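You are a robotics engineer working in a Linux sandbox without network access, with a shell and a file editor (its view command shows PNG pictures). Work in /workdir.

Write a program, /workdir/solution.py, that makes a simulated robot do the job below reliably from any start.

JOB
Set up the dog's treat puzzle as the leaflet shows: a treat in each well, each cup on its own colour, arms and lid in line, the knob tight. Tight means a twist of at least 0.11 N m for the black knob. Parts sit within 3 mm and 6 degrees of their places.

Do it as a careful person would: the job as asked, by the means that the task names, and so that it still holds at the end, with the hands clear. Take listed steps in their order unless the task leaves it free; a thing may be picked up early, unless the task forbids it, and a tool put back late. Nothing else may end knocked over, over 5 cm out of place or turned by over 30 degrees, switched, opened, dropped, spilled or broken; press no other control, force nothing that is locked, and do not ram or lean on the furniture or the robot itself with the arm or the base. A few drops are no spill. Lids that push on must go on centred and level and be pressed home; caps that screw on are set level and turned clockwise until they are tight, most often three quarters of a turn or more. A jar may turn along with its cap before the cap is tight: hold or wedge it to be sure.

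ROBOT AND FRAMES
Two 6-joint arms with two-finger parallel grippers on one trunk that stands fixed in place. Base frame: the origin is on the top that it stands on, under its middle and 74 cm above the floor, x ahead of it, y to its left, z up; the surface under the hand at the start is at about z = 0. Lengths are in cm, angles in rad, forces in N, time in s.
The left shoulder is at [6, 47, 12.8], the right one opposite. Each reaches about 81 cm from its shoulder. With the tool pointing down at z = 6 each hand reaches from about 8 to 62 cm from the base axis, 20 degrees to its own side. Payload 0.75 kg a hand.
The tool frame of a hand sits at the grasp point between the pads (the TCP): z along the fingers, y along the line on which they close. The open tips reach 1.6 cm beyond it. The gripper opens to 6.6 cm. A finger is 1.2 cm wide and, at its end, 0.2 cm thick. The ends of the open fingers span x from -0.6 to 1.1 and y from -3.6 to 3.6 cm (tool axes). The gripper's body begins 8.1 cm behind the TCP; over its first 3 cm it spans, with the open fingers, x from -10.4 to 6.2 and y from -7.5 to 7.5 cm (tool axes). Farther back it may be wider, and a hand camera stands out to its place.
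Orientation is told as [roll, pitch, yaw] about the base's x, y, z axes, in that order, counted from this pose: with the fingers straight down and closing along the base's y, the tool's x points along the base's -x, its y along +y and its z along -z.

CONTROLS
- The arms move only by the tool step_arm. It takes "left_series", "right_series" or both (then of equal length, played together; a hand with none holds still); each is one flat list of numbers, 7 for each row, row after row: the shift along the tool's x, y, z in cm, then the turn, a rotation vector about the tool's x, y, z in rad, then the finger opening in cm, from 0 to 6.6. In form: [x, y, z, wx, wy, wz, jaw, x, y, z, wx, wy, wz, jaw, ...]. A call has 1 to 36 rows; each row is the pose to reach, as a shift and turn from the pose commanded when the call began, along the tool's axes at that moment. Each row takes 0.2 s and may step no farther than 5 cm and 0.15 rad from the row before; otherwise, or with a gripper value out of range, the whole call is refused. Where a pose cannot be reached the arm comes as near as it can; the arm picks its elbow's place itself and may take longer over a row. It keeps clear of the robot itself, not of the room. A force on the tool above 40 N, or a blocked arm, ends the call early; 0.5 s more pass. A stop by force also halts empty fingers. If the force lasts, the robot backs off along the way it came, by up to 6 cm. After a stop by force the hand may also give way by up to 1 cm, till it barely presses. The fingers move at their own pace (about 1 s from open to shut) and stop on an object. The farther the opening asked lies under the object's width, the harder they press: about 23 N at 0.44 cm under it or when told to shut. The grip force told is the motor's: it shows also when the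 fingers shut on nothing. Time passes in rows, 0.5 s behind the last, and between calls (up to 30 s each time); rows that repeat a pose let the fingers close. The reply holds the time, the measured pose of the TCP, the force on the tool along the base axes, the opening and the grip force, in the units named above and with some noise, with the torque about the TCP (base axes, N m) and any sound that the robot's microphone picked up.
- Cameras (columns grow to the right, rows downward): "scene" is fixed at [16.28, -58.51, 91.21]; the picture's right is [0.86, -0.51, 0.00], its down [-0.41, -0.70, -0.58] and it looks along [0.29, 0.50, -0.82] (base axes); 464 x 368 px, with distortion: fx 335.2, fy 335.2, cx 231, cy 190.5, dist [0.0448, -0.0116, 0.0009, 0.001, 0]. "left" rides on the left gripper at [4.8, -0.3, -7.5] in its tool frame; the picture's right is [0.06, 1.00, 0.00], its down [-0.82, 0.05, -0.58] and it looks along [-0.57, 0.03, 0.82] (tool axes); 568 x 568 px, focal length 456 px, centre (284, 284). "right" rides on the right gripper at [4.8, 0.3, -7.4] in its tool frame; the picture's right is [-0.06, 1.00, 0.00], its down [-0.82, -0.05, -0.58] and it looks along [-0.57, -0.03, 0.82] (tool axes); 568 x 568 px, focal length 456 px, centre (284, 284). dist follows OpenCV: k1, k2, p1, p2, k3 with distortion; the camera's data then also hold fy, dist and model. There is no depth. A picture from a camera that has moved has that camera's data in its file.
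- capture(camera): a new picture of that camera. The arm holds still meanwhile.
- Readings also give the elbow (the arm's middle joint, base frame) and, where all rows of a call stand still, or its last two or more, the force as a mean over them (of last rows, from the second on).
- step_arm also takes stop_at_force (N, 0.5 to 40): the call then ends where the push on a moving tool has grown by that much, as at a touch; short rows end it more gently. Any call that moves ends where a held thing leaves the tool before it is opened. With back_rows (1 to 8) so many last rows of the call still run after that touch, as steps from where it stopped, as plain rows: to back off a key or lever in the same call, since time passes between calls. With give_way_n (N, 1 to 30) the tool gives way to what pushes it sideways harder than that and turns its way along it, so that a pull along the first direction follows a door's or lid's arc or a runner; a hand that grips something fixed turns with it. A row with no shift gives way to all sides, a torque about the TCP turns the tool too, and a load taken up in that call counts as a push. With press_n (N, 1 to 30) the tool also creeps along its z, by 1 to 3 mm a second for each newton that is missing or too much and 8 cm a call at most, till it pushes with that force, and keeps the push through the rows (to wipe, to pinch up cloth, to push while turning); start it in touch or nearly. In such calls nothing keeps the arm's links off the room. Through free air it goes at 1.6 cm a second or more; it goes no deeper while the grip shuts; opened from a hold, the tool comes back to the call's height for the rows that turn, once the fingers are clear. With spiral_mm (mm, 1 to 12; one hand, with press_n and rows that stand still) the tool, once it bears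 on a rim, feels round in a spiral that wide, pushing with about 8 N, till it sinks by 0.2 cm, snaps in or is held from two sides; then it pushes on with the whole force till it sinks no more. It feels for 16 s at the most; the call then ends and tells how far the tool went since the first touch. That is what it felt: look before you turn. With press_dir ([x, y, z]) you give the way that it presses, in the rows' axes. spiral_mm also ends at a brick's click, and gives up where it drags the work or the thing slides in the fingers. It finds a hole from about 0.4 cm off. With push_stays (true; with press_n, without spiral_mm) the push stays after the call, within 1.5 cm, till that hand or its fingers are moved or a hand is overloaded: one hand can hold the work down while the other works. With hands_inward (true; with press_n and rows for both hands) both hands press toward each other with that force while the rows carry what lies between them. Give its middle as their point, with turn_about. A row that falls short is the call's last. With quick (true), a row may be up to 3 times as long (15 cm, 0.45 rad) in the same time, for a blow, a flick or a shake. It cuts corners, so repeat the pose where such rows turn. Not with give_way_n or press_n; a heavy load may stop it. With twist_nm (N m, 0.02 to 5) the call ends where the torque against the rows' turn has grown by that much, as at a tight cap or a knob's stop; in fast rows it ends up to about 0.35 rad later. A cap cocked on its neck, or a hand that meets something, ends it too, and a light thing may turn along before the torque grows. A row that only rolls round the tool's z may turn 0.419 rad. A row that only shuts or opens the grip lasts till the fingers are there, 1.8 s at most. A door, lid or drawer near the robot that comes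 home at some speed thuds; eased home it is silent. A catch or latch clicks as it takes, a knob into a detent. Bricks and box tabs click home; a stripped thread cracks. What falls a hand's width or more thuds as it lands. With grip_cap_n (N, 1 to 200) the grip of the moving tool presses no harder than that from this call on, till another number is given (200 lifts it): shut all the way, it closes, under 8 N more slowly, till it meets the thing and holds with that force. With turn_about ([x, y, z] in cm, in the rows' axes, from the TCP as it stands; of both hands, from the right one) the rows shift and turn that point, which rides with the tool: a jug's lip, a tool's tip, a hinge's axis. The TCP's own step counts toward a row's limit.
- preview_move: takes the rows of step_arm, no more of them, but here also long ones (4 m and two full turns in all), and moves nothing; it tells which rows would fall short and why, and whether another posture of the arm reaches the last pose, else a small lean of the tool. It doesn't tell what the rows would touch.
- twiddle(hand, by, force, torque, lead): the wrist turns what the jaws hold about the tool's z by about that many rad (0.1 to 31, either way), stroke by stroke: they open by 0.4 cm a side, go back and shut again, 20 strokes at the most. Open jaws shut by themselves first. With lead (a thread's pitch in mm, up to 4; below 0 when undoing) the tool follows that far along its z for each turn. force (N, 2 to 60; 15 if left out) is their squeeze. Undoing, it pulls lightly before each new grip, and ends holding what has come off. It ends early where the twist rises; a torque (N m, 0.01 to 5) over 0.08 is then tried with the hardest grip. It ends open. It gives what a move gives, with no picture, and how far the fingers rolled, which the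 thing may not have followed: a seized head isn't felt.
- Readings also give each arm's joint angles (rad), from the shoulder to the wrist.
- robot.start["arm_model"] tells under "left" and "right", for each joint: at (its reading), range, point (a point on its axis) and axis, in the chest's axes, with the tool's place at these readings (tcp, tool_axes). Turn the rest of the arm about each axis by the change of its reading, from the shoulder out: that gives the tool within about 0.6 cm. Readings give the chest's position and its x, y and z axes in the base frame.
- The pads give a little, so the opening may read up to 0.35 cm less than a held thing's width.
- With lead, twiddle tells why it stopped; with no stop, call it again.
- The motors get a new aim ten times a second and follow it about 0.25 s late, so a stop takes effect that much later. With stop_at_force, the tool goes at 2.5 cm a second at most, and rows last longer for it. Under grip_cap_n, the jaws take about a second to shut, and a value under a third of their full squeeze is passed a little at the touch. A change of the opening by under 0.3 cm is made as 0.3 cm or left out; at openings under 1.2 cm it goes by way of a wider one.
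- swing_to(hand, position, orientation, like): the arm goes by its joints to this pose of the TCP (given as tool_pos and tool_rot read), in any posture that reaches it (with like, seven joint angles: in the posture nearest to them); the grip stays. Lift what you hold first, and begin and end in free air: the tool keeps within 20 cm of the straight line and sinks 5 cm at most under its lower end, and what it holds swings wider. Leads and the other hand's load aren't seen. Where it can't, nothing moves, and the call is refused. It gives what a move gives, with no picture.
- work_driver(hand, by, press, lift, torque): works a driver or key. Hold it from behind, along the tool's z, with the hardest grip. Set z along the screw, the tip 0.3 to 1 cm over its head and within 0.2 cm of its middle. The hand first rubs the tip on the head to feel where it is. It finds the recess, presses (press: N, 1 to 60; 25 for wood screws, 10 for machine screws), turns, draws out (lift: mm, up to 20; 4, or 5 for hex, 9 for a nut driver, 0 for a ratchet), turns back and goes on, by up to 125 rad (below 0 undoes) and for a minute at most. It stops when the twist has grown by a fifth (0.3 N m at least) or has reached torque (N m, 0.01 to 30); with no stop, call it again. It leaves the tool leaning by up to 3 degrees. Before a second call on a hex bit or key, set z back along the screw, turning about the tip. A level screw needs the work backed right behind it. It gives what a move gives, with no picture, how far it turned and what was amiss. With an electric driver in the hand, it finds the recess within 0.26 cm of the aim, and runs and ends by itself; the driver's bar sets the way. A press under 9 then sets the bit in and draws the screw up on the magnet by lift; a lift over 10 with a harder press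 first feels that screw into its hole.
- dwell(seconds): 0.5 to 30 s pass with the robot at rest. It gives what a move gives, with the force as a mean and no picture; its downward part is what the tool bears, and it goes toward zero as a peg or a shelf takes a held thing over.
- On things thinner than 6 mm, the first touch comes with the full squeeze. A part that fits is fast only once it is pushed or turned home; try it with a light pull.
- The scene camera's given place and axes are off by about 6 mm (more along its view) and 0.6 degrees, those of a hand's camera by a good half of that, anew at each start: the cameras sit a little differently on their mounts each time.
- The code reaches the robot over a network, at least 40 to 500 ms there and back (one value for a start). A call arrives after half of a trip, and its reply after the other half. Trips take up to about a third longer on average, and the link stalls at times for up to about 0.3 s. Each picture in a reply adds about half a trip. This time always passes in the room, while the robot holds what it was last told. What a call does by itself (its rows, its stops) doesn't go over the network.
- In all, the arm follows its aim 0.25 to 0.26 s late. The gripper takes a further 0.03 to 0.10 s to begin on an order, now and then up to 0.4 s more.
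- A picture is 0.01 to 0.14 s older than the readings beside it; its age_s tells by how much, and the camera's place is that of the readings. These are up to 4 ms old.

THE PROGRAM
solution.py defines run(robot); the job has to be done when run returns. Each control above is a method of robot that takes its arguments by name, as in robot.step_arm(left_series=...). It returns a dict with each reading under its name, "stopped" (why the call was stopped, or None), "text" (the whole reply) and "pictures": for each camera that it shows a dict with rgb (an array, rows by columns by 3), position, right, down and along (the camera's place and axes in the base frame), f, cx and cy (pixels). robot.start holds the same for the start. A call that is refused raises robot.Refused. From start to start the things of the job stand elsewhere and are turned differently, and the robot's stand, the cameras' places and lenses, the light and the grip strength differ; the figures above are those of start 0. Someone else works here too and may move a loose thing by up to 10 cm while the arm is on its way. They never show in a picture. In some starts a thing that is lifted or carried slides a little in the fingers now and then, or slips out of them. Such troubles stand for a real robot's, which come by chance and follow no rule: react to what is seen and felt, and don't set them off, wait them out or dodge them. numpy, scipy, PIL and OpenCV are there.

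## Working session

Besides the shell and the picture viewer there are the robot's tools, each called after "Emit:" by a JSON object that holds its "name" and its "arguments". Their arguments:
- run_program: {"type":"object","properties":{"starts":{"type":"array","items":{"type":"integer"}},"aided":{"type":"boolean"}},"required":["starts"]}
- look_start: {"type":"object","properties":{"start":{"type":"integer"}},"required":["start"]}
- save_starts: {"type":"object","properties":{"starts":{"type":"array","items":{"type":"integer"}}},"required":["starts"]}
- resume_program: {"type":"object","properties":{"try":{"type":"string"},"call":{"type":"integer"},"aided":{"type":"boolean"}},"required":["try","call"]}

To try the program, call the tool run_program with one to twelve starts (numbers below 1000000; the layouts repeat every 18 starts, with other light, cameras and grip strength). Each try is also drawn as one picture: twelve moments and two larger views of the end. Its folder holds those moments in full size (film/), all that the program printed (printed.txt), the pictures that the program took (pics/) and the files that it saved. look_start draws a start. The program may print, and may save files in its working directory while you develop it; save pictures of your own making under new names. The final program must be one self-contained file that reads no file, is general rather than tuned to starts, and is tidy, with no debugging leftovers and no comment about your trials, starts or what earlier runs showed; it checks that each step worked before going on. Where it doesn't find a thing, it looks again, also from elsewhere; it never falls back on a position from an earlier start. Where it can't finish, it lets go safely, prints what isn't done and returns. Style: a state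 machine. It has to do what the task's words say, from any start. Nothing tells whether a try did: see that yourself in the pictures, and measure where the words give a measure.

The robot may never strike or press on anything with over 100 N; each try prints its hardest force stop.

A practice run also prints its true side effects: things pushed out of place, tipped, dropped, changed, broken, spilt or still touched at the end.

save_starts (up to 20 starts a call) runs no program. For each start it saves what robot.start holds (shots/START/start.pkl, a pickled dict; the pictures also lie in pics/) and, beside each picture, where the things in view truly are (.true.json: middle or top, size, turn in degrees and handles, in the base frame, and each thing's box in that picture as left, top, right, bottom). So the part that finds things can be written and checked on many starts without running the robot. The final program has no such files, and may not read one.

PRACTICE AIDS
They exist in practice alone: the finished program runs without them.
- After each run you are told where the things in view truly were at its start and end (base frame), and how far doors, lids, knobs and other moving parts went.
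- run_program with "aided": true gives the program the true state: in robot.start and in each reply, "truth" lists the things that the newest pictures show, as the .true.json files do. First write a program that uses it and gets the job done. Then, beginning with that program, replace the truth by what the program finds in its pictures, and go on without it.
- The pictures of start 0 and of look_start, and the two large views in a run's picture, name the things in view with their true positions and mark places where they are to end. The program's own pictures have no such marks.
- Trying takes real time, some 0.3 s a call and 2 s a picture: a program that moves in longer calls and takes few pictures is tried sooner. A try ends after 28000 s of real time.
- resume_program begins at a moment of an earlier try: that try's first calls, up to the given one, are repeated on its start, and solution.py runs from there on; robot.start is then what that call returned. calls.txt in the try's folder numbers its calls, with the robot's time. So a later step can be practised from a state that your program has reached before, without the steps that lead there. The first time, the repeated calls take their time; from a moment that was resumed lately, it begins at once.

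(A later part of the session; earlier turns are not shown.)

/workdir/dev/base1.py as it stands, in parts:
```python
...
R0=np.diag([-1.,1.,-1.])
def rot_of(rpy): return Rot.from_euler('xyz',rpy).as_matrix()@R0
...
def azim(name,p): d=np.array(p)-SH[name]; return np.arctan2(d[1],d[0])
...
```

Emit:
{"name": "run_program", "arguments": {"starts": [2,14,1], "aided": true}}

```text
start 2: the program ran to its end; ended at 179 s after 108 calls; force stops 0; side effects: none; picture: runs/004_start2/film.png
truly, at the start (base frame, cm): puzzle board middle [35.0, 0.0, 5.2], turned -90.0 degrees; yellow puzzle cup middle [13.1, -9.9, 1.9], turned -77.0 degrees; blue puzzle cup middle [20.2, -17.9, 1.9], turned 120.0 degrees; green puzzle cup middle [30.2, -21.0, 1.9], turned 87.0 degrees; white spacer middle [50.2, 32.7, 0.5], turned -5.0 degrees; orange puzzle arm middle [42.5, 26.6, 1.2], turned -85.0 degrees; teal puzzle arm middle [25.9, 25.2, 1.2], turned 162.0 degrees; purple puzzle lid middle [20.7, 44.0, 0.6], turned 54.0 degrees; round dog treat middle [40.5, -24.6, 1.2], turned -90.0 degrees; round dog treat middle [40.2, -29.8, 1.2], turned -90.0 degrees; round dog treat middle [40.2, -34.9, 1.2], turned -90.0 degrees; round dog treat middle [40.0, -40.5, 1.2], turned -90.0 degrees; round dog treat middle [46.0, -24.1, 1.2], turned -90.0 degrees; round dog treat middle [45.5, -29.9, 1.2], turned -90.0 degrees; round dog treat middle [46.0, -35.2, 1.2], turned -90.0 degrees; round dog treat middle [45.9, -40.8, 1.2], turned -90.0 degrees
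truly, at the end (base frame, cm): puzzle board middle [35.0, 0.0, 5.2], turned -90.0 degrees; red puzzle cup middle [24.0, -53.9, 1.9], turned 122.0 degrees; yellow puzzle cup middle [13.1, -9.9, 1.9], turned -77.0 degrees; blue puzzle cup middle [20.2, -17.9, 1.9], turned 120.0 degrees; green puzzle cup middle [30.2, -21.0, 1.9], turned 87.0 degrees; white spacer middle [50.2, 32.7, 0.5], turned -5.0 degrees; orange puzzle arm middle [42.5, 26.6, 1.2], turned -85.0 degrees; teal puzzle arm middle [25.9, 25.2, 1.2], turned 162.0 degrees; purple puzzle lid middle [20.7, 44.0, 0.6], turned 54.0 degrees; round dog treat middle [40.5, -24.6, 1.2], turned -90.0 degrees; round dog treat middle [40.2, -29.8, 1.2], turned -90.0 degrees; round dog treat middle [40.2, -34.9, 1.2], turned -90.0 degrees; round dog treat middle [40.0, -40.5, 1.2], turned -90.0 degrees; round dog treat middle [46.0, -24.1, 1.2], turned -90.0 degrees; round dog treat middle [45.5, -29.9, 1.2], turned -90.0 degrees; round dog treat middle [46.0, -35.2, 1.2], turned -90.0 degrees
.33 -0.07] None
left [-0.16 -0.08  0.53] [-0.64 -0.03 -0.15] None
left [0.05 0.23 0.08] [-0.25 -0.54 -0.23] None
left [-0.12 -0.27 -0.96] [1.4  0.79 0.31] None
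left [0.18 0.39 1.04] [-1.13 -0.61 -0.59] None
left [ 0.05  0.09 -0.09] [ 0.08 -0.19 -0.13] None
left [-0.18 -0.55 -0.69] [0.46 0.41 0.71] None
left [0.01 0.37 0.87] [-0.47 -0.25 -0.56] None
left [-0.47  0.02 -0.2 ] [-0.18  0.18  0.38] None
left [ 0.61  0.07 -0.1 ] [ 0.33 -0.11 -0.33] None
left [-0.19 -0.3  -0.73] [0.66 0.47 0.52] None
left [-0.01  0.39 -0.01] [ 0.2   0.04 -0.24] None
left [-0.32 -0.27 -0.06] [-0.31 -0.26  0.25] None
left [0.22 0.11 0.74] [-0.63 -0.27 -0.68] None
left [-0.35  0.07  0.21] [-0.12  0.39  0.54] None
left [ 0.38  0.14 -0.58] [0.35 0.27 0.07] None
left [ 0.02 -0.06  0.54] [-0.22 -0.87 -0.33] None
left [ 0.23 -0.13 -0.87] [0.89 0.56 0.73] None
left [-0.54 -0.11  1.03] [-0.83 -0.09 -0.28] None
left [ 0.1  -0.35 -0.83] [ 0.17  0.11 -0.05] None
left [-0.28  0.64  0.83] [-0.22 -0.18 -0.18] None
left [0.29 0.33 0.14] [ 0.11 -0.01 -0.21] None
left [ 0.07 -0.47 -0.95] [0.05 0.16 0.34] None
left [0.04 0.09 0.69] [-0.2  -0.12 -0.02] None
left [ 0.26 -0.11 -0.63] [ 0.39  0.34 -0.33] None
right [-0.47 -0.16 -0.48] [-0.65  0.15 -0.67] None
right [ 0.24 -0.04  0.22] [-0.17 -0.38  1.02] None
right [-0.41  0.47 -0.63] [-0.39  0.24 -0.38] None
right [ 0.25 -0.58  0.35] [ 0.13 -0.3   0.6 ] None
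right [-0.13  0.54 -0.46] [-0.22  0.26 -0.68] None
right [ 0.16 -0.45  0.59] [ 0.05 -0.3   0.25] None
right [-0.43 -0.13 -0.38] [-0.07  0.59 -0.33] None
right [ 0.25  0.38 -0.24] [ 0.48 -0.23  0.2 ] None
right [-0.2  -0.12  0.23] [-0.3   0.18 -0.23] None
right [-0.05 -0.31  0.21] [ 0.68 -0.09  0.07] None
right [0.24 0.18 0.46] [ 0.01 -0.58  0.26] None
right [-0.23  0.11 -0.47] [-0.71 -0.04 -0.16] None
right [ 0.17  0.16 -0.39] [ 0.04  0.3  -0.07] None
right [ 0.13 -0.07  0.2 ] [ 0.19 -0.07  0.28] None
right [-0.2  -0.28  0.13] [ 0.18  0.1  -0.47] None
right [ 0.17 -0.23  0.1 ] [-0.26  0.12  0.22] None
right [-0.13  0.23  0.02] [ 0.08  0.08 -0.03] None
right [ 0.25  0.2  -0.59] [-0.49 -0.04  0.16] None
right [-0.15 -0.27  0.7 ] [ 1.   -0.35  0.02] None
right [-0.05 -0.08 -0.11] [0.05 0.15 0.1 ] None
right [-0.16  0.28  0.26] [ 0.15 -0.33 -0.36] None
right [ 0.14 -0.38 -0.47] [-0.75  0.28  0.26] None
right [-0.04  0.29 -0.49] [-0.04  0.55 -0.11] None
right [-0.01 -0.28  0.48] [ 0.13 -0.44  0.01] None
right [-0.22  0.07  0.08] [-0.11 -0.12 -0.09] None
right [ 0.4   0.29 -0.84] [-0.04  0.51 -0.11] None

start 14: the program ran to its end; ended at 158 s after 108 calls; force stops 0; side effects: none; picture: runs/004_start14/film.png
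truly, at the start (base frame, cm): puzzle board middle [27.9, 9.5, 5.2], turned 165.0 degrees; red puzzle cup middle [52.6, -41.2, 1.9], turned 12.0 degrees; yellow puzzle cup middle [22.1, -18.3, 1.9], turned 96.0 degrees; blue puzzle cup middle [53.3, -24.2, 1.9], turned 107.0 degrees; green puzzle cup middle [31.5, -45.1, 1.9], turned 129.0 degrees; white spacer middle [54.9, 46.1, 0.5], turned 85.0 degrees; orange puzzle arm middle [31.9, 35.2, 1.2], turned -108.0 degrees; teal puzzle arm middle [26.0, 59.7, 1.2], turned -91.0 degrees; purple puzzle lid middle [45.9, 38.9, 0.6], turned -90.0 degrees; round dog treat middle [38.2, -14.4, 1.2], turned -94.0 degrees; round dog treat middle [37.6, -19.6, 1.2], turned -94.0 degrees; round dog treat middle [37.3, -24.7, 1.2], turned -94.0 degrees; round dog treat middle [36.7, -30.3, 1.2], turned -94.0 degrees; round dog treat middle [43.8, -14.3, 1.2], turned -94.0 degrees; round dog treat middle [42.9, -20.1, 1.2], turned -94.0 degrees; round dog treat middle [43.0, -25.3, 1.2], turned -94.0 degrees
truly, at the end (base frame, cm): puzzle board middle [27.9, 9.5, 5.2], turned 165.0 degrees; red puzzle cup middle [52.6, -41.2, 1.9], turned 12.0 degrees; yellow puzzle cup middle [22.1, -18.3, 1.9], turned 96.0 degrees; blue puzzle cup middle [53.3, -24.2, 1.9], turned 107.0 degrees; green puzzle cup middle [31.5, -45.1, 1.9], turned 129.0 degrees; orange puzzle arm middle [31.9, 35.2, 1.2], turned -108.0 degrees; teal puzzle arm middle [26.0, 59.7, 1.2], turned -91.0 degrees; purple puzzle lid middle [45.9, 38.9, 0.6], turned -90.0 degrees; round dog treat middle [38.2, -14.4, 1.2], turned -94.0 degrees; round dog treat middle [37.6, -19.6, 1.2], turned -94.0 degrees; round dog treat middle [37.3, -24.7, 1.2], turned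 -94.0 degrees; round dog treat middle [36.7, -30.3, 1.2], turned -94.0 degrees; round dog treat middle [43.8, -14.3, 1.2], turned -94.0 degrees; round dog treat middle [42.9, -20.1, 1.2], turned -94.0 degrees; round dog treat middle [43.0, -25.3, 1.2], turned -94.0 degrees; round dog treat middle [42.6, -31.0, 1.2], turned -94.0 degrees
] None
left [-0.26  0.19  0.16] [-0.45  0.22 -0.56] None
left [ 0.12 -0.09 -0.03] [0.16 0.37 0.63] None
left [0.04 0.37 0.11] [ 0.22 -0.71  0.07] None
left [-0.04 -0.49 -0.32] [-0.06  0.7  -0.02] None
left [0.01 0.49 0.23] [ 0.03 -0.4   0.01] None
left [ 0.08 -0.32 -0.27] [0.13 0.02 0.64] None
left [-0.39 -0.02  0.28] [-0.46 -0.08 -1.14] None
left [ 0.22 -0.15 -0.11] [0.59 0.24 1.19] None
left [-0.2   0.39  0.12] [-0.26 -0.44 -0.69] None
left [-0.34 -0.29 -0.08] [-0.31  0.45  0.05] None
left [0.45 0.26 0.02] [ 0.28 -0.18 -0.14] None
left [-0.07 -0.52 -0.55] [ 0.64  0.22 -0.87] None
left [-0.03  0.2   0.23] [-0.56 -0.31  1.53] None
left [-0.48  0.11  0.19] [-0.02 -0.05 -1.35] None
left [ 0.61 -0.14 -0.61] [0.48 0.23 0.68] None
left [-0.29 -0.2   0.19] [-0.34 -0.41  0.48] None
left [-0.06 -0.01 -0.02] [ 0.26  0.5  -0.86] None
left [0.09 0.41 0.42] [-0.37 -0.46  0.25] None
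left [-0.13 -0.39 -0.4 ] [0.19 0.37 0.3 ] None
left [ 0.11  0.42 -0.34] [ 0.75  0.3  -0.23] None
left [ 0.07 -0.09  0.91] [-1.14 -0.39  0.37] None
left [-0.12 -0.22 -0.24] [ 0.45 -0.12 -1.17] None
left [-0.17  0.34  0.19] [-0.29  0.29  0.94] None
left [ 0.44 -0.13 -0.02] [-0.22 -0.42 -0.37] None
right [-0.16 -0.34 -0.28] [-0.9  -0.4  -0.39] None
right [ 0.02 -0.1  -0.06] [-0.18 -0.25  0.88] None
right [-0.41  0.37 -0.87] [-0.51  0.62 -0.27] None
right [ 0.13 -0.05  0.09] [ 0.11 -0.59 -0.26] None
right [ 0.2  -0.53  0.81] [ 0.71 -0.38 -0.27] None
right [-0.13  0.38 -0.77] [-0.68  0.7   0.23] None
right [ 0.01 -0.39  0.71] [ 0.64 -0.08  0.13] None
right [0.24 0.25 0.44] [ 0.53 -0.27  0.1 ] None
right [-0.45  0.13 -1.22] [-1.39  0.35  0.  ] None
right [ 0.05 -0.2   0.85] [ 0.66 -0.19 -0.25] None
right [ 0.18  0.25 -0.83] [-0.59  0.32  0.16] None
right [-0.03 -0.44  0.65] [ 0.27 -0.31  0.52] None
right [-0.06  0.4  -0.41] [ 0.07  0.1  -0.53] None
right [ 0.3  -0.47  0.59] [ 0.17 -0.36  0.43] None
right [-0.44  0.46 -0.99] [-0.83  0.52 -0.39] None
right [ 0.11 -0.41  0.93] [ 1.28 -0.36  0.31] None
right [-0.07  0.16 -0.98] [-0.98  0.47 -0.4 ] None
right [ 0.4  -0.2   0.15] [ 0.3  -0.04 -0.19] None
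right [-0.56  0.01 -0.37] [-0.89  0.47  1.04] None
right [0.48 0.02 1.2 ] [ 1.31 -0.66 -0.67] None
right [-0.28  0.4  -0.68] [-0.63 -0.1  -0.08] None
right [ 0.32 -0.45  0.71] [ 0.58 -0.08  0.07] None
right [ 0.03  0.26 -0.9 ] [-0.96 -0.03 -0.1 ] None
right [-0.37 -0.34  0.81] [ 1.11  0.1  -0.21] None
right [ 0.25  0.25 -0.66] [-0.61  0.22  0.06] None
right [ 0.02 -0.35  0.75] [ 0.4  -0.28  0.52] None

start 1: the program ran to its end; ended at 136 s after 108 calls; force stops 0; side effects: none; picture: runs/004_start1/film.png
truly, at the start (base frame, cm): puzzle board middle [31.6, -3.6, 5.2], turned 136.0 degrees; red puzzle cup middle [46.5, -60.6, 1.9], turned 146.0 degrees; yellow puzzle cup middle [22.0, -40.0, 1.9], turned -116.0 degrees; blue puzzle cup middle [25.5, -48.5, 1.9], turned 99.0 degrees; green puzzle cup middle [34.1, -29.5, 1.9], turned -80.0 degrees; white spacer middle [36.1, 48.1, 0.5], turned -139.0 degrees; orange puzzle arm middle [43.0, 23.0, 1.2], turned -90.0 degrees; teal puzzle arm middle [30.8, 19.7, 1.2], turned 173.0 degrees; purple puzzle lid middle [17.1, 32.5, 0.6], turned -124.0 degrees; round dog treat middle [43.5, -28.1, 1.2], turned -90.0 degrees; round dog treat middle [43.2, -33.4, 1.2], turned -90.0 degrees; round dog treat middle [43.2, -38.5, 1.2], turned -90.0 degrees; round dog treat middle [43.0, -44.1, 1.2], turned -90.0 degrees; round dog treat middle [49.0, -27.7, 1.2], turned -90.0 degrees; round dog treat middle [48.6, -33.5, 1.2], turned -90.0 degrees; round dog treat middle [49.0, -38.7, 1.2], turned -90.0 degrees
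truly, at the end (base frame, cm): puzzle board middle [31.6, -3.6, 5.2], turned 136.0 degrees; red puzzle cup middle [46.5, -60.6, 1.9], turned 146.0 degrees; yellow puzzle cup middle [22.0, -40.0, 1.9], turned -116.0 degrees; blue puzzle cup middle [25.5, -48.5, 1.9], turned 99.0 degrees; green puzzle cup middle [34.1, -29.5, 1.9], turned -80.0 degrees; white spacer middle [36.1, 48.1, 0.5], turned -139.0 degrees; orange puzzle arm middle [43.0, 23.0, 1.2], turned -90.0 degrees; teal puzzle arm middle [30.8, 19.7, 1.2], turned 173.0 degrees; purple puzzle lid middle [17.1, 32.5, 0.6], turned -124.0 degrees; round dog treat middle [43.5, -28.1, 1.2], turned -90.0 degrees; round dog treat middle [43.2, -33.4, 1.2], turned -90.0 degrees; round dog treat middle [43.2, -38.5, 1.2], turned -90.0 degrees; round dog treat middle [43.0, -44.1, 1.2], turned -90.0 degrees; round dog treat middle [49.0, -27.7, 1.2], turned -90.0 degrees; round dog treat middle [48.6, -33.5, 1.2], turned -90.0 degrees; round dog treat middle [49.0, -38.7, 1.2], turned -90.0 degrees
] None
left [-0.26  0.25  0.57] [-0.18 -0.09  0.02] None
left [0.11 0.09 0.15] [-0.2  -0.45 -0.61] None
left [-0.23 -0.43 -0.81] [0.6  0.33 0.34] None
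left [0.23 0.56 0.68] [-0.22 -0.33 -0.27] None
left [-0.14 -0.3   0.36] [-0.64 -0.29  0.56] None
left [-0.13  0.   -0.38] [ 0.26  0.6  -0.28] None
left [ 0.23  0.27 -0.38] [0.57 0.15 0.77] None
left [ 0.15  0.02 -0.17] [ 0.02 -0.33 -0.96] None
left [-0.16 -0.41 -0.29] [-0.05 -0.12  0.39] None
left [-0.07  0.29  0.62] [-0.23  0.01 -0.5 ] None
left [-0.18  0.33  0.12] [-0.18  0.4   0.38] None
left [ 0.2  -0.11 -0.08] [-0.22 -0.34 -0.16] None
left [-0.16 -0.36 -0.89] [1.03 0.72 0.33] None
left [-0.06  0.03  1.1 ] [-0.92 -0.61 -0.2 ] None
left [ 0.19  0.32 -0.21] [ 0.4  -0.06 -0.24] None
left [-0.05 -0.46 -0.78] [0.09 0.52 0.19] None
left [ 0.03 -0.01  0.09] [ 0.22 -0.05 -0.38] None
left [0.14 0.5  0.79] [-0.7  -0.36  0.49] None
left [ 0.13 -0.2  -0.63] [ 0.59  0.31 -0.14] None
left [-0.45 -0.05  0.7 ] [-0.47 -0.25  0.32] None
left [ 0.38  0.14 -0.73] [ 0.75  0.04 -0.36] None
left [-0.02 -0.02 -0.47] [ 0.31 -0.01  0.5 ] None
left [-0.03 -0.1   0.49] [-0.67 -0.35 -0.54] None
left [-0.05  0.27  0.68] [-0.25 -0.31 -0.02] None
right [-0.46 -0.75 -0.31] [-0.97 -0.23  0.1 ] None
right [-0.11  0.37  0.11] [ 0.07 -0.54  0.73] None
right [0.33 0.16 0.11] [ 0.47  0.45 -0.56] None
right [-0.16  0.22 -0.71] [-0.74  0.06  0.08] None
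right [-0.15 -0.18  0.66] [0.52 0.19 0.13] None
right [ 0.55 -0.04 -0.27] [-0.23 -0.19 -0.15] None
right [-0.2  -0.19 -0.38] [-0.65  0.35  0.02] None
right [-0.41  0.06  0.64] [ 0.67 -0.34  0.04] None
right [ 0.41 -0.16  0.06] [-0.15 -0.06 -0.24] None
right [-0.44  0.32 -0.06] [ 0.2   0.05 -0.09] None
right [ 0.42 -0.22  0.15] [-0.1  -0.04  0.23] None
right [ 0.19  0.23 -0.32] [-0.19  0.22 -0.58] None
right [-0.5  -0.03  0.23] [ 0.32 -0.09  0.47] None
right [ 0.57  0.22 -0.33] [-0.4  -0.11  0.19] None
right [-0.74 -0.14  0.45] [ 0.48  0.09 -0.13] None
right [ 0.57  0.09 -1.12] [-1.52  0.47 -0.04] None
right [-0.31  0.28  0.47] [ 0.89 -0.43  0.17] None
right [-0.05 -0.09  0.84] [ 1.29 -0.48 -0.18] None
right [ 0.37 -0.47 -0.44] [-0.64  0.28  0.09] None
right [-0.27  0.49 -0.31] [-0.31  0.34  0.17] None
right [-0.23 -0.57  0.29] [ 0.29 -0.11 -0.04] None
right [0.41 0.06 0.05] [-0.02  0.12 -0.85] None
right [-0.18  0.46 -0.67] [-0.42  0.13  1.35] None
right [-0.11  0.04  0.19] [ 0.21 -0.38 -0.56] None
right [-0.27 -0.32  0.33] [0.13 0.16 0.06] None
right [ 0.6   0.07 -0.38] [-0.43  0.16 -0.05] None
```

```bash
cd /workdir; ls runs/004_start2 | head; python3 -c "
import cv2,numpy as np,pickle
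d=pickle.load(open('runs/004_start1/log.pkl','rb'))['log']
ims=[d[i]['pic']['rgb'][:,:,::-1] for i in [0,1,2,3,4,27,28,29,30]]
cv2.imwrite('/workdir/dev/v.png',np.vstack([np.hstack(ims[i*3:i*3+3]) for i in range(3)]))"
```

```text
calls.txt
film
film.png
log.pkl
pics
printed.txt
solution.py
```

View /workdir/dev/v.png

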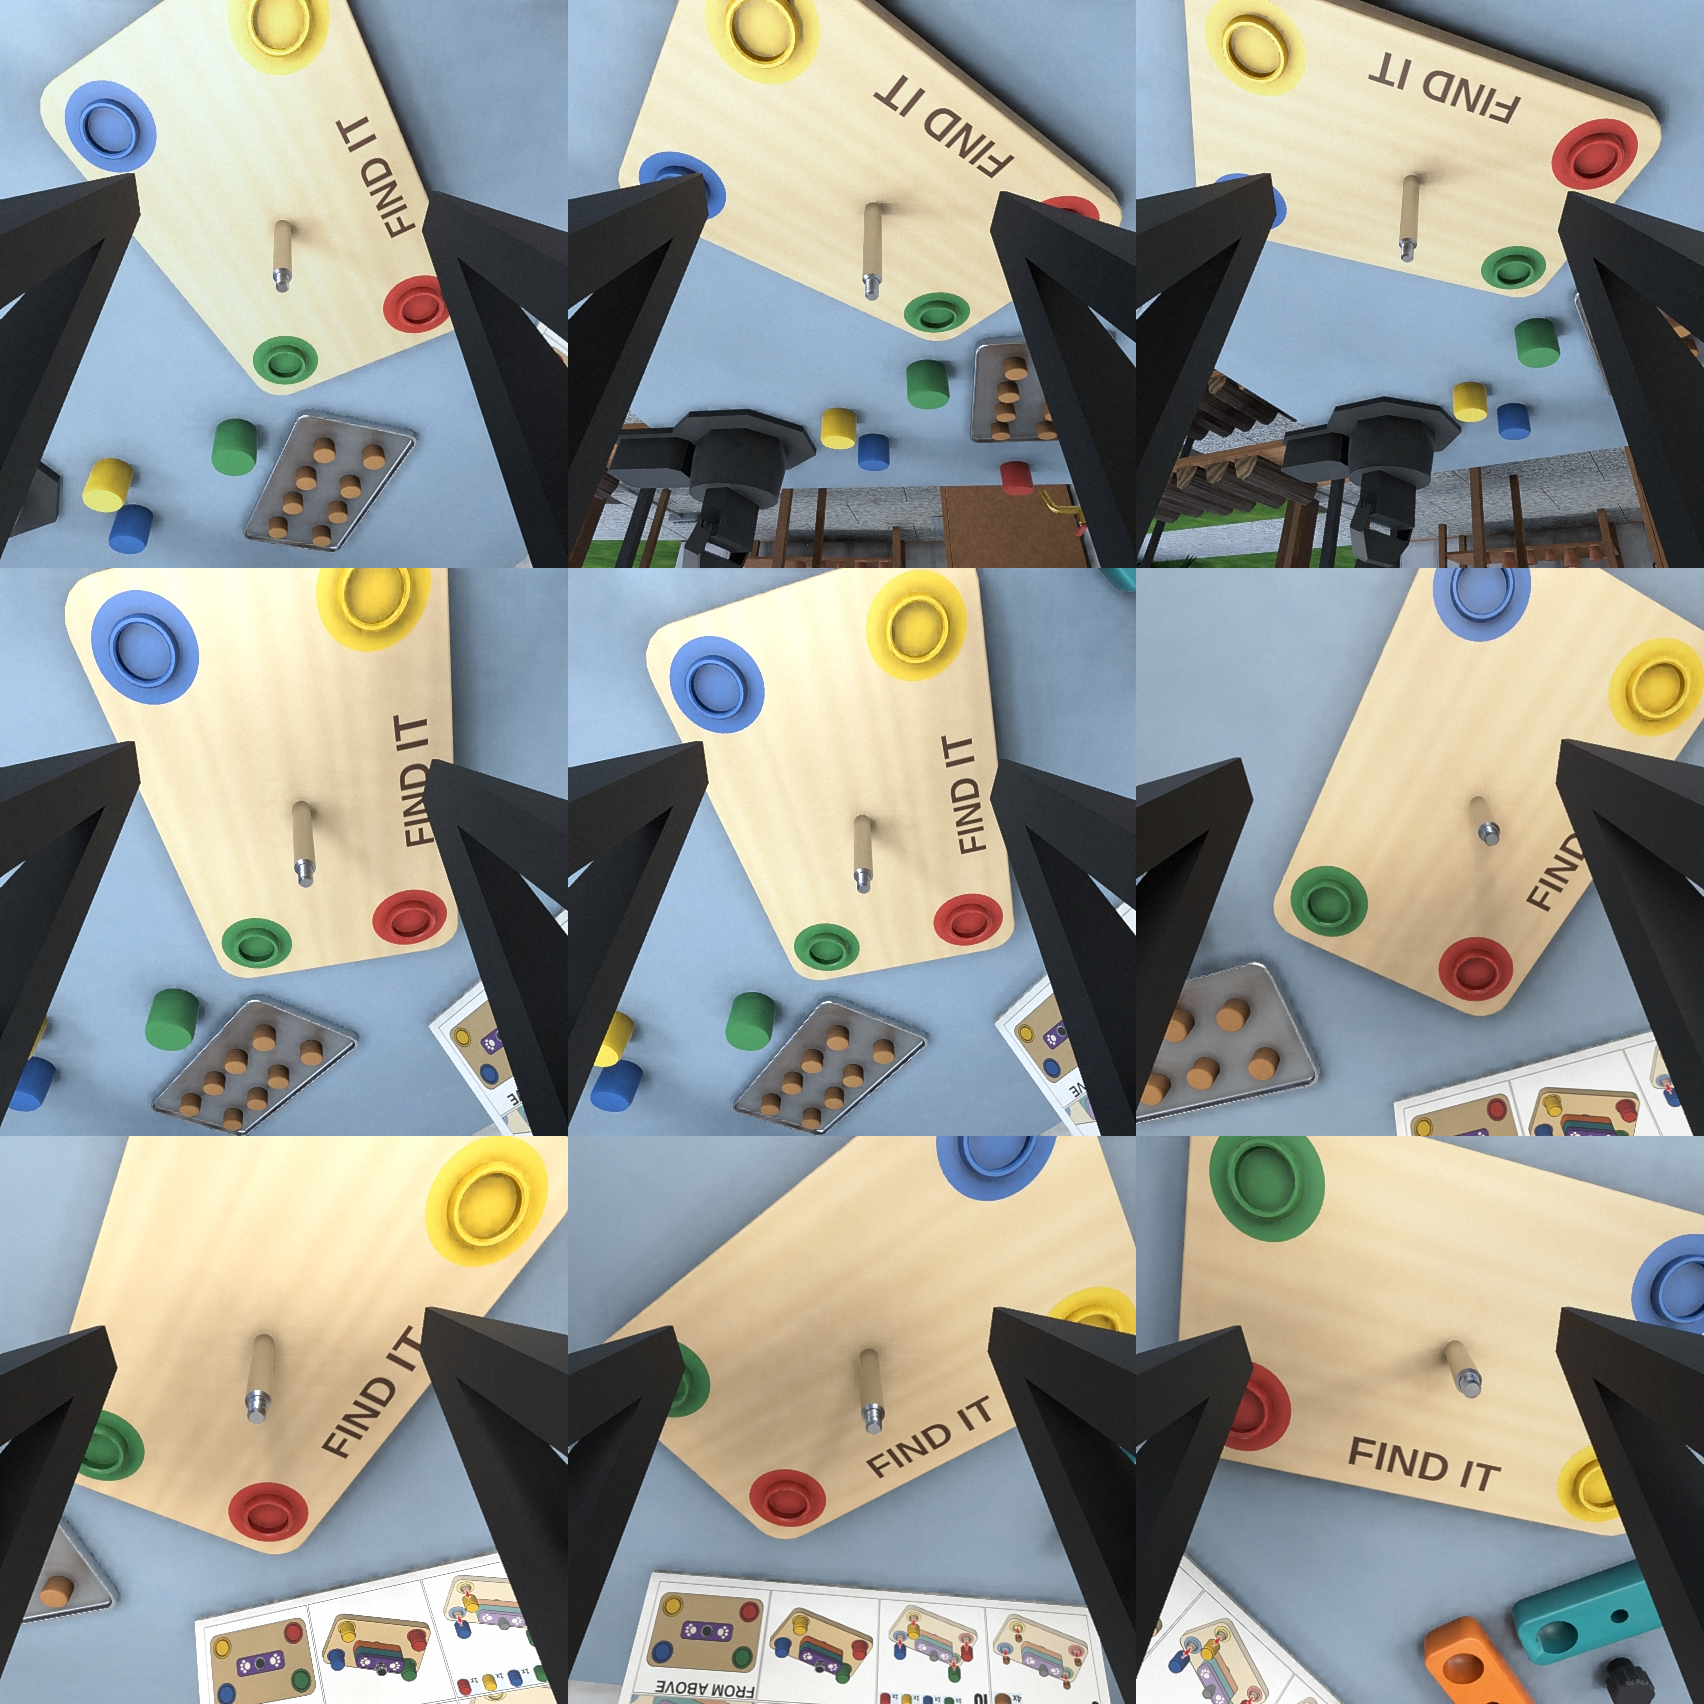

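```bash
cd /workdir; cat > dev/cal1.py <<'E'
import numpy as np, cv2, pickle, sys
from scipy.spatial.transform import Rotation as Rot
from scipy.optimize import least_squares
from scipy.ndimage import map_coordinates
sys.path.insert(0,'dev')
from base1 import *
def camof(pic):
    R=np.c_[pic['right'],pic['down'],pic['along']]; U,_,V=np.linalg.svd(R); return np.array(pic['position'],float),U@V
def proj(P,c,R,f=456.3):
    q=(P-c)@R; return q[...,:2]/q[...,2:]*f+283.5
def masks(rgb):
    hsv=cv2.cvtColor(cv2.GaussianBlur(rgb,(0,0),1),cv2.COLOR_RGB2HSV); h,s,v=[hsv[...,i].astype(int) for i in range(3)]
    return dict(red=((h<7)|(h>172))&(s>120)&(v>50),yellow=(h>19)&(h<32)&(s>135)&(v>90),green=(h>48)&(h<78)&(s>80)&(v>40),blue=(h>100)&(h<118)&(s>105)&(v>60))
G=dict(a=11.7,b=6.2,r=2.9,h=1.8)
SG=dict(red=(-1,-1),yellow=(1,-1),blue=(1,1),green=(-1,1))
def model(g):
    P=[];N=[];K=[]
    t=np.linspace(0,2*np.pi,60,endpoint=False); n=np.c_[np.cos(t),np.sin(t),0*t]
    for i,(k,(sx,sy)) in enumerate(SG.items()):
        P.append(np.array([sx*g['a'],sy*g['b'],g['h']])+g['r']*n);N.append(n);K+=[i]*60
    for j,(n_,t_,d,l) in enumerate([((1,0,0),(0,1,0),15.5,7),((-1,0,0),(0,1,0),15.5,7),((0,1,0),(1,0,0),10,12.5),((0,-1,0),(1,0,0),10,12.5)]):
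        s=np.linspace(-l,l,30); P.append(np.array(n_)*(d-g.get('e',0))+s[:,None]*np.array(t_)+[0,0,g['h']]);N.append(np.tile(n_,(30,1)));K+=[4+j]*30
    return np.vstack(P),np.vstack(N).astype(float),np.array(K)
def search(img,dark,uv,n,K,w):
    s=np.arange(-w-3,w+3.01,0.5); X=uv[:,None]+s[None,:,None]*n[:,None]
    ok=(X.min((1,2))>1)&(X.max((1,2))<566)
    Xf=X.astype(np.float32)
    prof=cv2.remap(img,Xf[...,0],Xf[...,1],cv2.INTER_LINEAR)
    ok&=cv2.remap(dark,Xf[...,0],Xf[...,1],cv2.INTER_NEAREST).max(1)==0
    out=np.zeros(len(uv))
    for k in set(K):
        m=(K==k)&ok
        if m.sum()<5: ok[K==k]=False; continue
        d=np.median(prof[m][:,-3]-prof[m][:,2],0); d/=np.linalg.norm(d)+1e-9
        p=prof[m]@d; g=p[:,4:]-p[:,:-4]; i=np.clip(g.argmax(1),1,g.shape[1]-2); r=np.arange(len(i))
        a,b,c=g[r,i-1],g[r,i],g[r,i+1]
        out[m]=s[i+2]+0.5*np.clip(0.5*(a-c)/(a-2*b+c-1e-9),-1,1)
    return uv+out[:,None]*n,ok
def upd(c,R,x): return c+x[:3],Rot.from_rotvec(x[3:]).as_matrix()@R
def process(e,b,g):
    c,R=camof(e['pic']); Rb=Rot.from_euler('z',b['yaw'],degrees=True).as_matrix(); pb=np.r_[b['centre'][:2],0]
    c=Rb.T@(c-pb); R=Rb.T@R; c0,R0=c,R
    rgb=e['pic']['rgb']; M=masks(rgb); obs=[]
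    for k,(sx,sy) in SG.items():
        P=np.array([sx*g['a'],sy*g['b'],g['h']]); u=proj(P,c,R); rad=456*g['r']/np.linalg.norm(P-c)
        n,lab,st,cen=cv2.connectedComponentsWithStats(M[k].astype(np.uint8))
        cand=[(np.linalg.norm(cen[i]-u),i) for i in range(1,n) if st[i,4]>1.2*rad**2]
        if cand and min(cand)[0]<70: obs.append((P,cen[min(cand)[1]]))
    if len(obs)<2: return None
    f=lambda x: np.r_[np.concatenate([proj(P,*upd(c,R,x))-u for P,u in obs])/4,x[:3]/1.0,x[3:]/0.08]
    c,R=upd(c,R,least_squares(f,np.zeros(6),loss='soft_l1').x)
    img=rgb.astype(np.float32); dark=cv2.dilate((rgb.max(2)<55).astype(np.uint8),np.ones((3,3)))
    dark=cv2.dilate(cv2.morphologyEx((rgb.max(2)<62).astype(np.uint8),cv2.MORPH_OPEN,np.ones((7,7))),np.ones((5,5)))
    P,N,K=model(g)
    for w in (10,7,4,2,2):
        uv=proj(P,c,R); T=np.cross([0,0,1],N); t=proj(P+0.01*T,c,R)-uv; n=np.c_[t[:,1],-t[:,0]]; n/=np.linalg.norm(n,axis=1)[:,None]
        n*=np.sign(((proj(P+0.01*N,c,R)-uv)*n).sum(1))[:,None]
        q,ok=search(img,dark,uv,n,K,w)
        ok&=(K<4)|(((c-P)*N).sum(1)<-1)
        f=lambda x: np.r_[((proj(P[ok],*upd(c,R,x))-q[ok])*n[ok]).sum(1),x[:3]/2,x[3:]/0.1]
        r=least_squares(f,np.zeros(6),loss='cauchy',f_scale=max(0.5,w/4)); c,R=upd(c,R,r.x)
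    res=r.fun[:-6]
    return dict(c=c,R=R,c0=c0,R0=R0,q=q,n=n,ok=ok,res=res,Rb=Rb,pb=pb,e=e,nd=[int((ok&(K==k)).sum()) for k in range(8)])
if __name__=='__main__':
  g=dict(G); g['e']=0
  for it in range(4):
    allr=[]
    for run in ['004_start1','004_start2','004_start14']:
        d=pickle.load(open(f'runs/{run}/log.pkl','rb'))
        for e in d['log']:
            r=process(e,d['board'],g)
            if r: r['run']=run; allr.append(r)
    good=[r for r in allr if np.median(np.abs(r['res']))<(1.0 if it<2 else 0.4) and sum(x>15 for x in r['nd'][:4])>=3]
    keys=['a','b','r']
    def f(x):
        gg=dict(g); gg.update(zip(keys,x[:3])); P,N,K=model(gg); o=[]
        for i,r in enumerate(good):
            ok=r['ok']; o.append(((proj(P[ok],*upd(r['c'],r['R'],x[3+6*i:9+6*i]))-r['q'][ok])*r['n'][ok]).sum(1))
        return np.concatenate(o)
    from scipy.sparse import lil_matrix
    S=lil_matrix((sum(r['ok'].sum() for r in good),3+6*len(good))); S[:,:3]=1; o=0
    for i,r in enumerate(good): S[o:o+r['ok'].sum(),3+6*i:9+6*i]=1; o+=r['ok'].sum()
    s=least_squares(f,np.r_[[g[k] for k in keys],np.zeros(6*len(good))],jac_sparsity=S,loss='soft_l1',f_scale=0.5,x_scale='jac',max_nfev=30)
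    g.update(zip(keys,s.x[:3])); print(len(allr),len(good),g,np.median(np.abs(s.fun)))
  pickle.dump((g,allr),open('dev/cal1.pkl','wb'))
E
time python3 dev/cal1.py
```

```text
145 126 {'a': np.float64(11.57469301306519), 'b': np.float64(6.2407395595827655), 'r': np.float64(2.8998290434168448), 'h': 1.8, 'e': 0} 0.15382469253842126
146 130 {'a': np.float64(11.571871254755225), 'b': np.float64(6.242395794842729), 'r': np.float64(2.900865187946816), 'h': 1.8, 'e': 0} 0.15195184400340894
146 129 {'a': np.float64(11.571898526094945), 'b': np.float64(6.242416031351451), 'r': np.float64(2.9008677755583014), 'h': 1.8, 'e': 0} 0.15073439597949695
146 129 {'a': np.float64(11.571894567433763), 'b': np.float64(6.2424168327515215), 'r': np.float64(2.90086130790364), 'h': 1.8, 'e': 0} 0.15106333170233496
real	0m58.021s
user	0m53.826s
sys	0m3.518s
```

```bash
cd /workdir; cat > dev/cal2.py <<'E'
from cal1 import *
g=dict(a=11.5,b=6.2,r=2.885,h=1.8,e=0.08)
allr=[]
for run in ['004_start1','004_start2','004_start14']:
    d=pickle.load(open(f'runs/{run}/log.pkl','rb'))
    for e in d['log']:
        r=process(e,d['board'],g)
        if r and np.median(np.abs(r['res']))<0.4 and sum(x>15 for x in r['nd'][:4])>=3: r['run']=run; r['model']=d['model']; allr.append(r)
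pickle.dump(allr,open('dev/cal2.pkl','wb'))
np.set_printoptions(precision=2,suppress=True,linewidth=200)
for r in allr:
    if r['run']!='004_start1': continue
    e=r['e'];h=e['hand']; p=np.array(e['r'][h+'_tool_pos']); Rt=rot_of(e['r'][h+'_tool_rot'])
    c,R,c0,R0=r['Rb']@r['c']+r['pb'],r['Rb']@r['R'],r['Rb']@r['c0']+r['pb'],r['Rb']@r['R0']
    dR=R@R0.T; pt=c+dR@(p-c0); w=np.degrees(Rot.from_matrix(dR).as_rotvec())
    az=azim(h,p); Ra=Rot.from_euler('z',az).as_matrix()
    print(h[0],'q',np.array(e['r'][h+'_joint angles'])[[0,1,3,4,5,6]],'dp',Ra.T@(pt-p),'w',Ra.T@w,'wtool',Rt.T@w,'%.2f'%np.median(np.abs(r['res'])))
E
cd /workdir; PYTHONPATH=dev python3 dev/cal2.py
```

```text
Traceback (most recent call last):
  File "/workdir/dev/cal2.py", line 1, in <module>
    from cal1 import *
  File "/workdir/dev/cal1.py", line 1, in <module>
    import numpy as np, cv2, pickle, sys
ModuleNotFoundError: No module named 'cv2'
```

```bash
cd /workdir; python3 dev/cal2.py
```

```text
l q [ 1.07  0.43  0.92 -0.02  1.81 -0.24] dp [-0.26  0.24 -0.11] w [-0.51  1.09 -1.62] wtool [0.73 0.91 1.65] 0.19
l q [ 0.85  0.24  1.34  0.2   1.42 -0.94] dp [-0.29  0.28 -0.14] w [-0.39  0.58 -1.61] wtool [1.06 0.13 1.4 ] 0.21
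l q [ 0.77  0.5   0.84  0.24  1.72 -1.24] dp [-0.23  0.39 -0.03] w [-0.36  0.56 -1.84] wtool [ 1.09 -0.13  1.62] 0.12
l q [ 1.16  0.4   1.07 -0.01  1.66  0.12] dp [-0.29  0.26 -0.07] w [-0.55  1.19 -1.58] wtool [0.41 1.24 1.58] 0.11
l q [1.14 0.35 1.08 0.   1.72 0.07] dp [-0.27  0.24 -0.06] w [-0.59  1.13 -1.62] wtool [0.48 1.17 1.63] 0.12
l q [ 1.21  0.38  0.97 -0.    1.79  0.62] dp [-0.27  0.21 -0.08] w [-0.56  1.19 -1.66] wtool [-0.22  1.29  1.66] 0.11
l q [ 1.11  0.38  1.05  0.    1.7  -0.2 ] dp [-0.28  0.25 -0.12] w [-0.51  1.06 -1.6 ] wtool [0.72 0.94 1.59] 0.18
l q [ 1.07  0.62  0.85  0.01  1.68 -0.26] dp [-0.3   0.15 -0.1 ] w [-0.28  0.94 -1.45] wtool [0.5  0.85 1.45] 0.17
l q [ 1.07  0.62  0.79 -0.    1.74 -0.74] dp [-0.2   0.3  -0.03] w [-0.49  1.17 -1.64] wtool [1.13 0.55 1.65] 0.15
l q [ 1.2   0.62  0.74 -0.01  1.77  0.71] dp [-0.3   0.28 -0.11] w [-0.56  1.1  -1.71] wtool [-0.28  1.2   1.71] 0.16
l q [ 1.15  0.49  0.78 -0.    1.87  0.32] dp [-0.28  0.25 -0.09] w [-0.56  1.15 -1.73] wtool [0.17 1.27 1.73] 0.10
l q [ 1.31  0.39  1.23 -0.21  1.39  1.02] dp [-0.43  0.25 -0.25] w [-0.21  1.41 -1.34] wtool [-0.62  1.03  1.54] 0.23
l q [ 0.75  0.19  1.38  0.23  1.47 -1.11] dp [-0.27  0.29 -0.21] w [-0.57  0.49 -1.59] wtool [ 1.1  -0.2   1.36] 0.17
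l q [ 1.17  0.53  0.91 -0.    1.71  0.46] dp [-0.26  0.25 -0.08] w [-0.53  1.18 -1.62] wtool [-0.04  1.29  1.62] 0.14
l q [ 1.    0.41  0.9   0.    1.86 -0.65] dp [-0.26  0.26 -0.14] w [-0.63  0.94 -1.68] wtool [1.04 0.4  1.69] 0.18
l q [ 0.94  0.39  1.26  0.19  1.33 -0.87] dp [-0.28  0.33 -0.06] w [-0.3   0.81 -1.62] wtool [1.15 0.38 1.38] 0.17
l q [ 0.95  0.28  1.42  0.12  1.23 -0.5 ] dp [-0.34  0.27 -0.1 ] w [-0.18  0.91 -1.48] wtool [0.88 0.76 1.31] 0.19
l q [ 1.13  0.47  0.98 -0.01  1.71  0.18] dp [-0.28  0.28 -0.07] w [-0.64  1.15 -1.6 ] wtool [0.41 1.23 1.62] 0.12
l q [ 1.14  0.41  0.93 -0.    1.8  -0.07] dp [-0.26  0.25 -0.1 ] w [-0.52  1.12 -1.67] wtool [0.59 1.08 1.67] 0.13
l q [ 1.23  0.1   1.56 -0.07  1.24  0.29] dp [-0.41  0.27 -0.21] w [-0.12  1.33 -1.35] wtool [0.14 1.32 1.36] 0.11
l q [ 1.24  0.59  0.69 -0.    1.85  0.55] dp [-0.3   0.26 -0.11] w [-0.5   1.18 -1.71] wtool [-0.18  1.27  1.71] 0.16
r q [1.03 0.45 0.91 0.24 1.86 1.28] dp [ 0.04 -0.37 -0.45] w [ 2.06  1.53 -3.27] wtool [0.14 2.37 3.41] 0.13
r q [1.16 0.54 0.92 0.01 1.68 1.31] dp [ 0.09 -0.43 -0.54] w [ 2.22  1.08 -3.84] wtool [0.45 2.4  3.86] 0.19
r q [ 1.16  0.32  1.21 -0.    1.62  0.83] dp [ 0.05 -0.17 -0.55] w [ 2.23  0.92 -3.98] wtool [-0.84  2.31  3.94] 0.16
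r q [ 1.    0.68  0.67 -0.04  2.04 -0.17] dp [-0.11  0.14 -0.52] w [ 1.28  0.88 -3.51] wtool [-2.21  0.63  3.07] 0.17
r q [ 1.06 -0.04  1.85  0.    1.09 -0.02] dp [ 0.01  0.16 -0.57] w [ 3.07  0.93 -4.42] wtool [-1.91  0.88  5.04] 0.16
r q [ 1.19 -0.14  1.86 -0.13  1.22  0.53] dp [ 0.01 -0.   -0.69] w [ 2.94  0.67 -4.39] wtool [-1.29  1.87  4.82] 0.15
r q [ 0.99  0.28  1.34  0.    1.5  -0.51] dp [-0.25  0.36 -0.51] w [ 2.11  0.85 -4.21] wtool [-2.21 -0.27  4.23] 0.16
r q [ 1.08  0.29  1.25 -0.    1.6  -0.07] dp [-0.08  0.28 -0.5 ] w [ 2.08  0.95 -4.  ] wtool [-2.15  0.8   3.99] 0.11
r q [ 0.92  0.46  1.08  0.    1.6  -1.46] dp [-0.63  0.22 -0.52] w [ 2.23  0.85 -3.97] wtool [-1.08 -2.12  3.98] 0.12
r q [1.11 0.14 1.27 0.   1.73 0.41] dp [-0.02  0.03 -0.56] w [ 2.26  0.87 -3.7 ] wtool [-1.74  1.71  3.69] 0.10
r q [ 0.91  0.48  0.88  0.    1.78 -1.43] dp [-0.56  0.16 -0.52] w [ 2.26  0.88 -3.56] wtool [-1.19 -2.09  3.58] 0.10
r q [ 1.12  0.24  1.29 -0.    1.61  0.58] dp [ 0.04 -0.05 -0.55] w [ 2.26  0.94 -3.98] wtool [-1.39  2.05  3.96] 0.15
r q [ 1.06  0.45  1.07 -0.24  1.68 -1.32] dp [-0.71  0.1  -0.78] w [ 2.02  0.22 -4.04] wtool [-1.52 -1.93  3.79] 0.14
r q [ 1.19  0.46  0.83 -0.    1.88  0.96] dp [ 0.02 -0.26 -0.58] w [ 2.02  0.92 -3.47] wtool [-0.45  2.27  3.41] 0.18
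r q [1.16 0.22 1.31 0.   1.59 0.66] dp [ 0.04 -0.08 -0.54] w [ 2.35  0.94 -3.96] wtool [-1.23  2.14  4.  ] 0.16
r q [ 1.04  0.23  1.41  0.    1.47 -0.08] dp [-0.06  0.27 -0.52] w [ 2.22  0.96 -4.21] wtool [-2.19  0.76  4.26] 0.15
r q [ 0.94  0.09  1.74  0.09  1.08 -0.33] dp [-0.06  0.28 -0.47] w [ 2.92  1.05 -4.49] wtool [-1.92  0.23  5.11] 0.14
r q [1.02 0.14 1.29 0.   1.71 0.2 ] dp [-0.03  0.11 -0.57] w [ 2.3   0.89 -3.73] wtool [-2.06  1.31  3.74] 0.08
r q [ 1.05  0.61  0.83 -0.23  1.8  -1.18] dp [-0.58  0.12 -0.7 ] w [ 1.86  0.26 -3.85] wtool [-1.79 -1.67  3.51] 0.13
r q [ 1.01  0.38  1.16 -0.    1.61 -0.67] dp [-0.3   0.3  -0.54] w [ 2.19  0.85 -3.97] wtool [-2.27 -0.7   3.95] 0.20
r q [ 0.95  0.25  1.18 -0.    1.71 -0.7 ] dp [-0.35  0.31 -0.61] w [ 2.27  0.82 -3.72] wtool [-2.25 -0.82  3.74] 0.11
r q [ 1.03  0.3   1.24 -0.    1.6   0.34] dp [ 0.02 -0.   -0.53] w [ 2.36  0.87 -3.93] wtool [-1.95  1.63  3.91] 0.14
```

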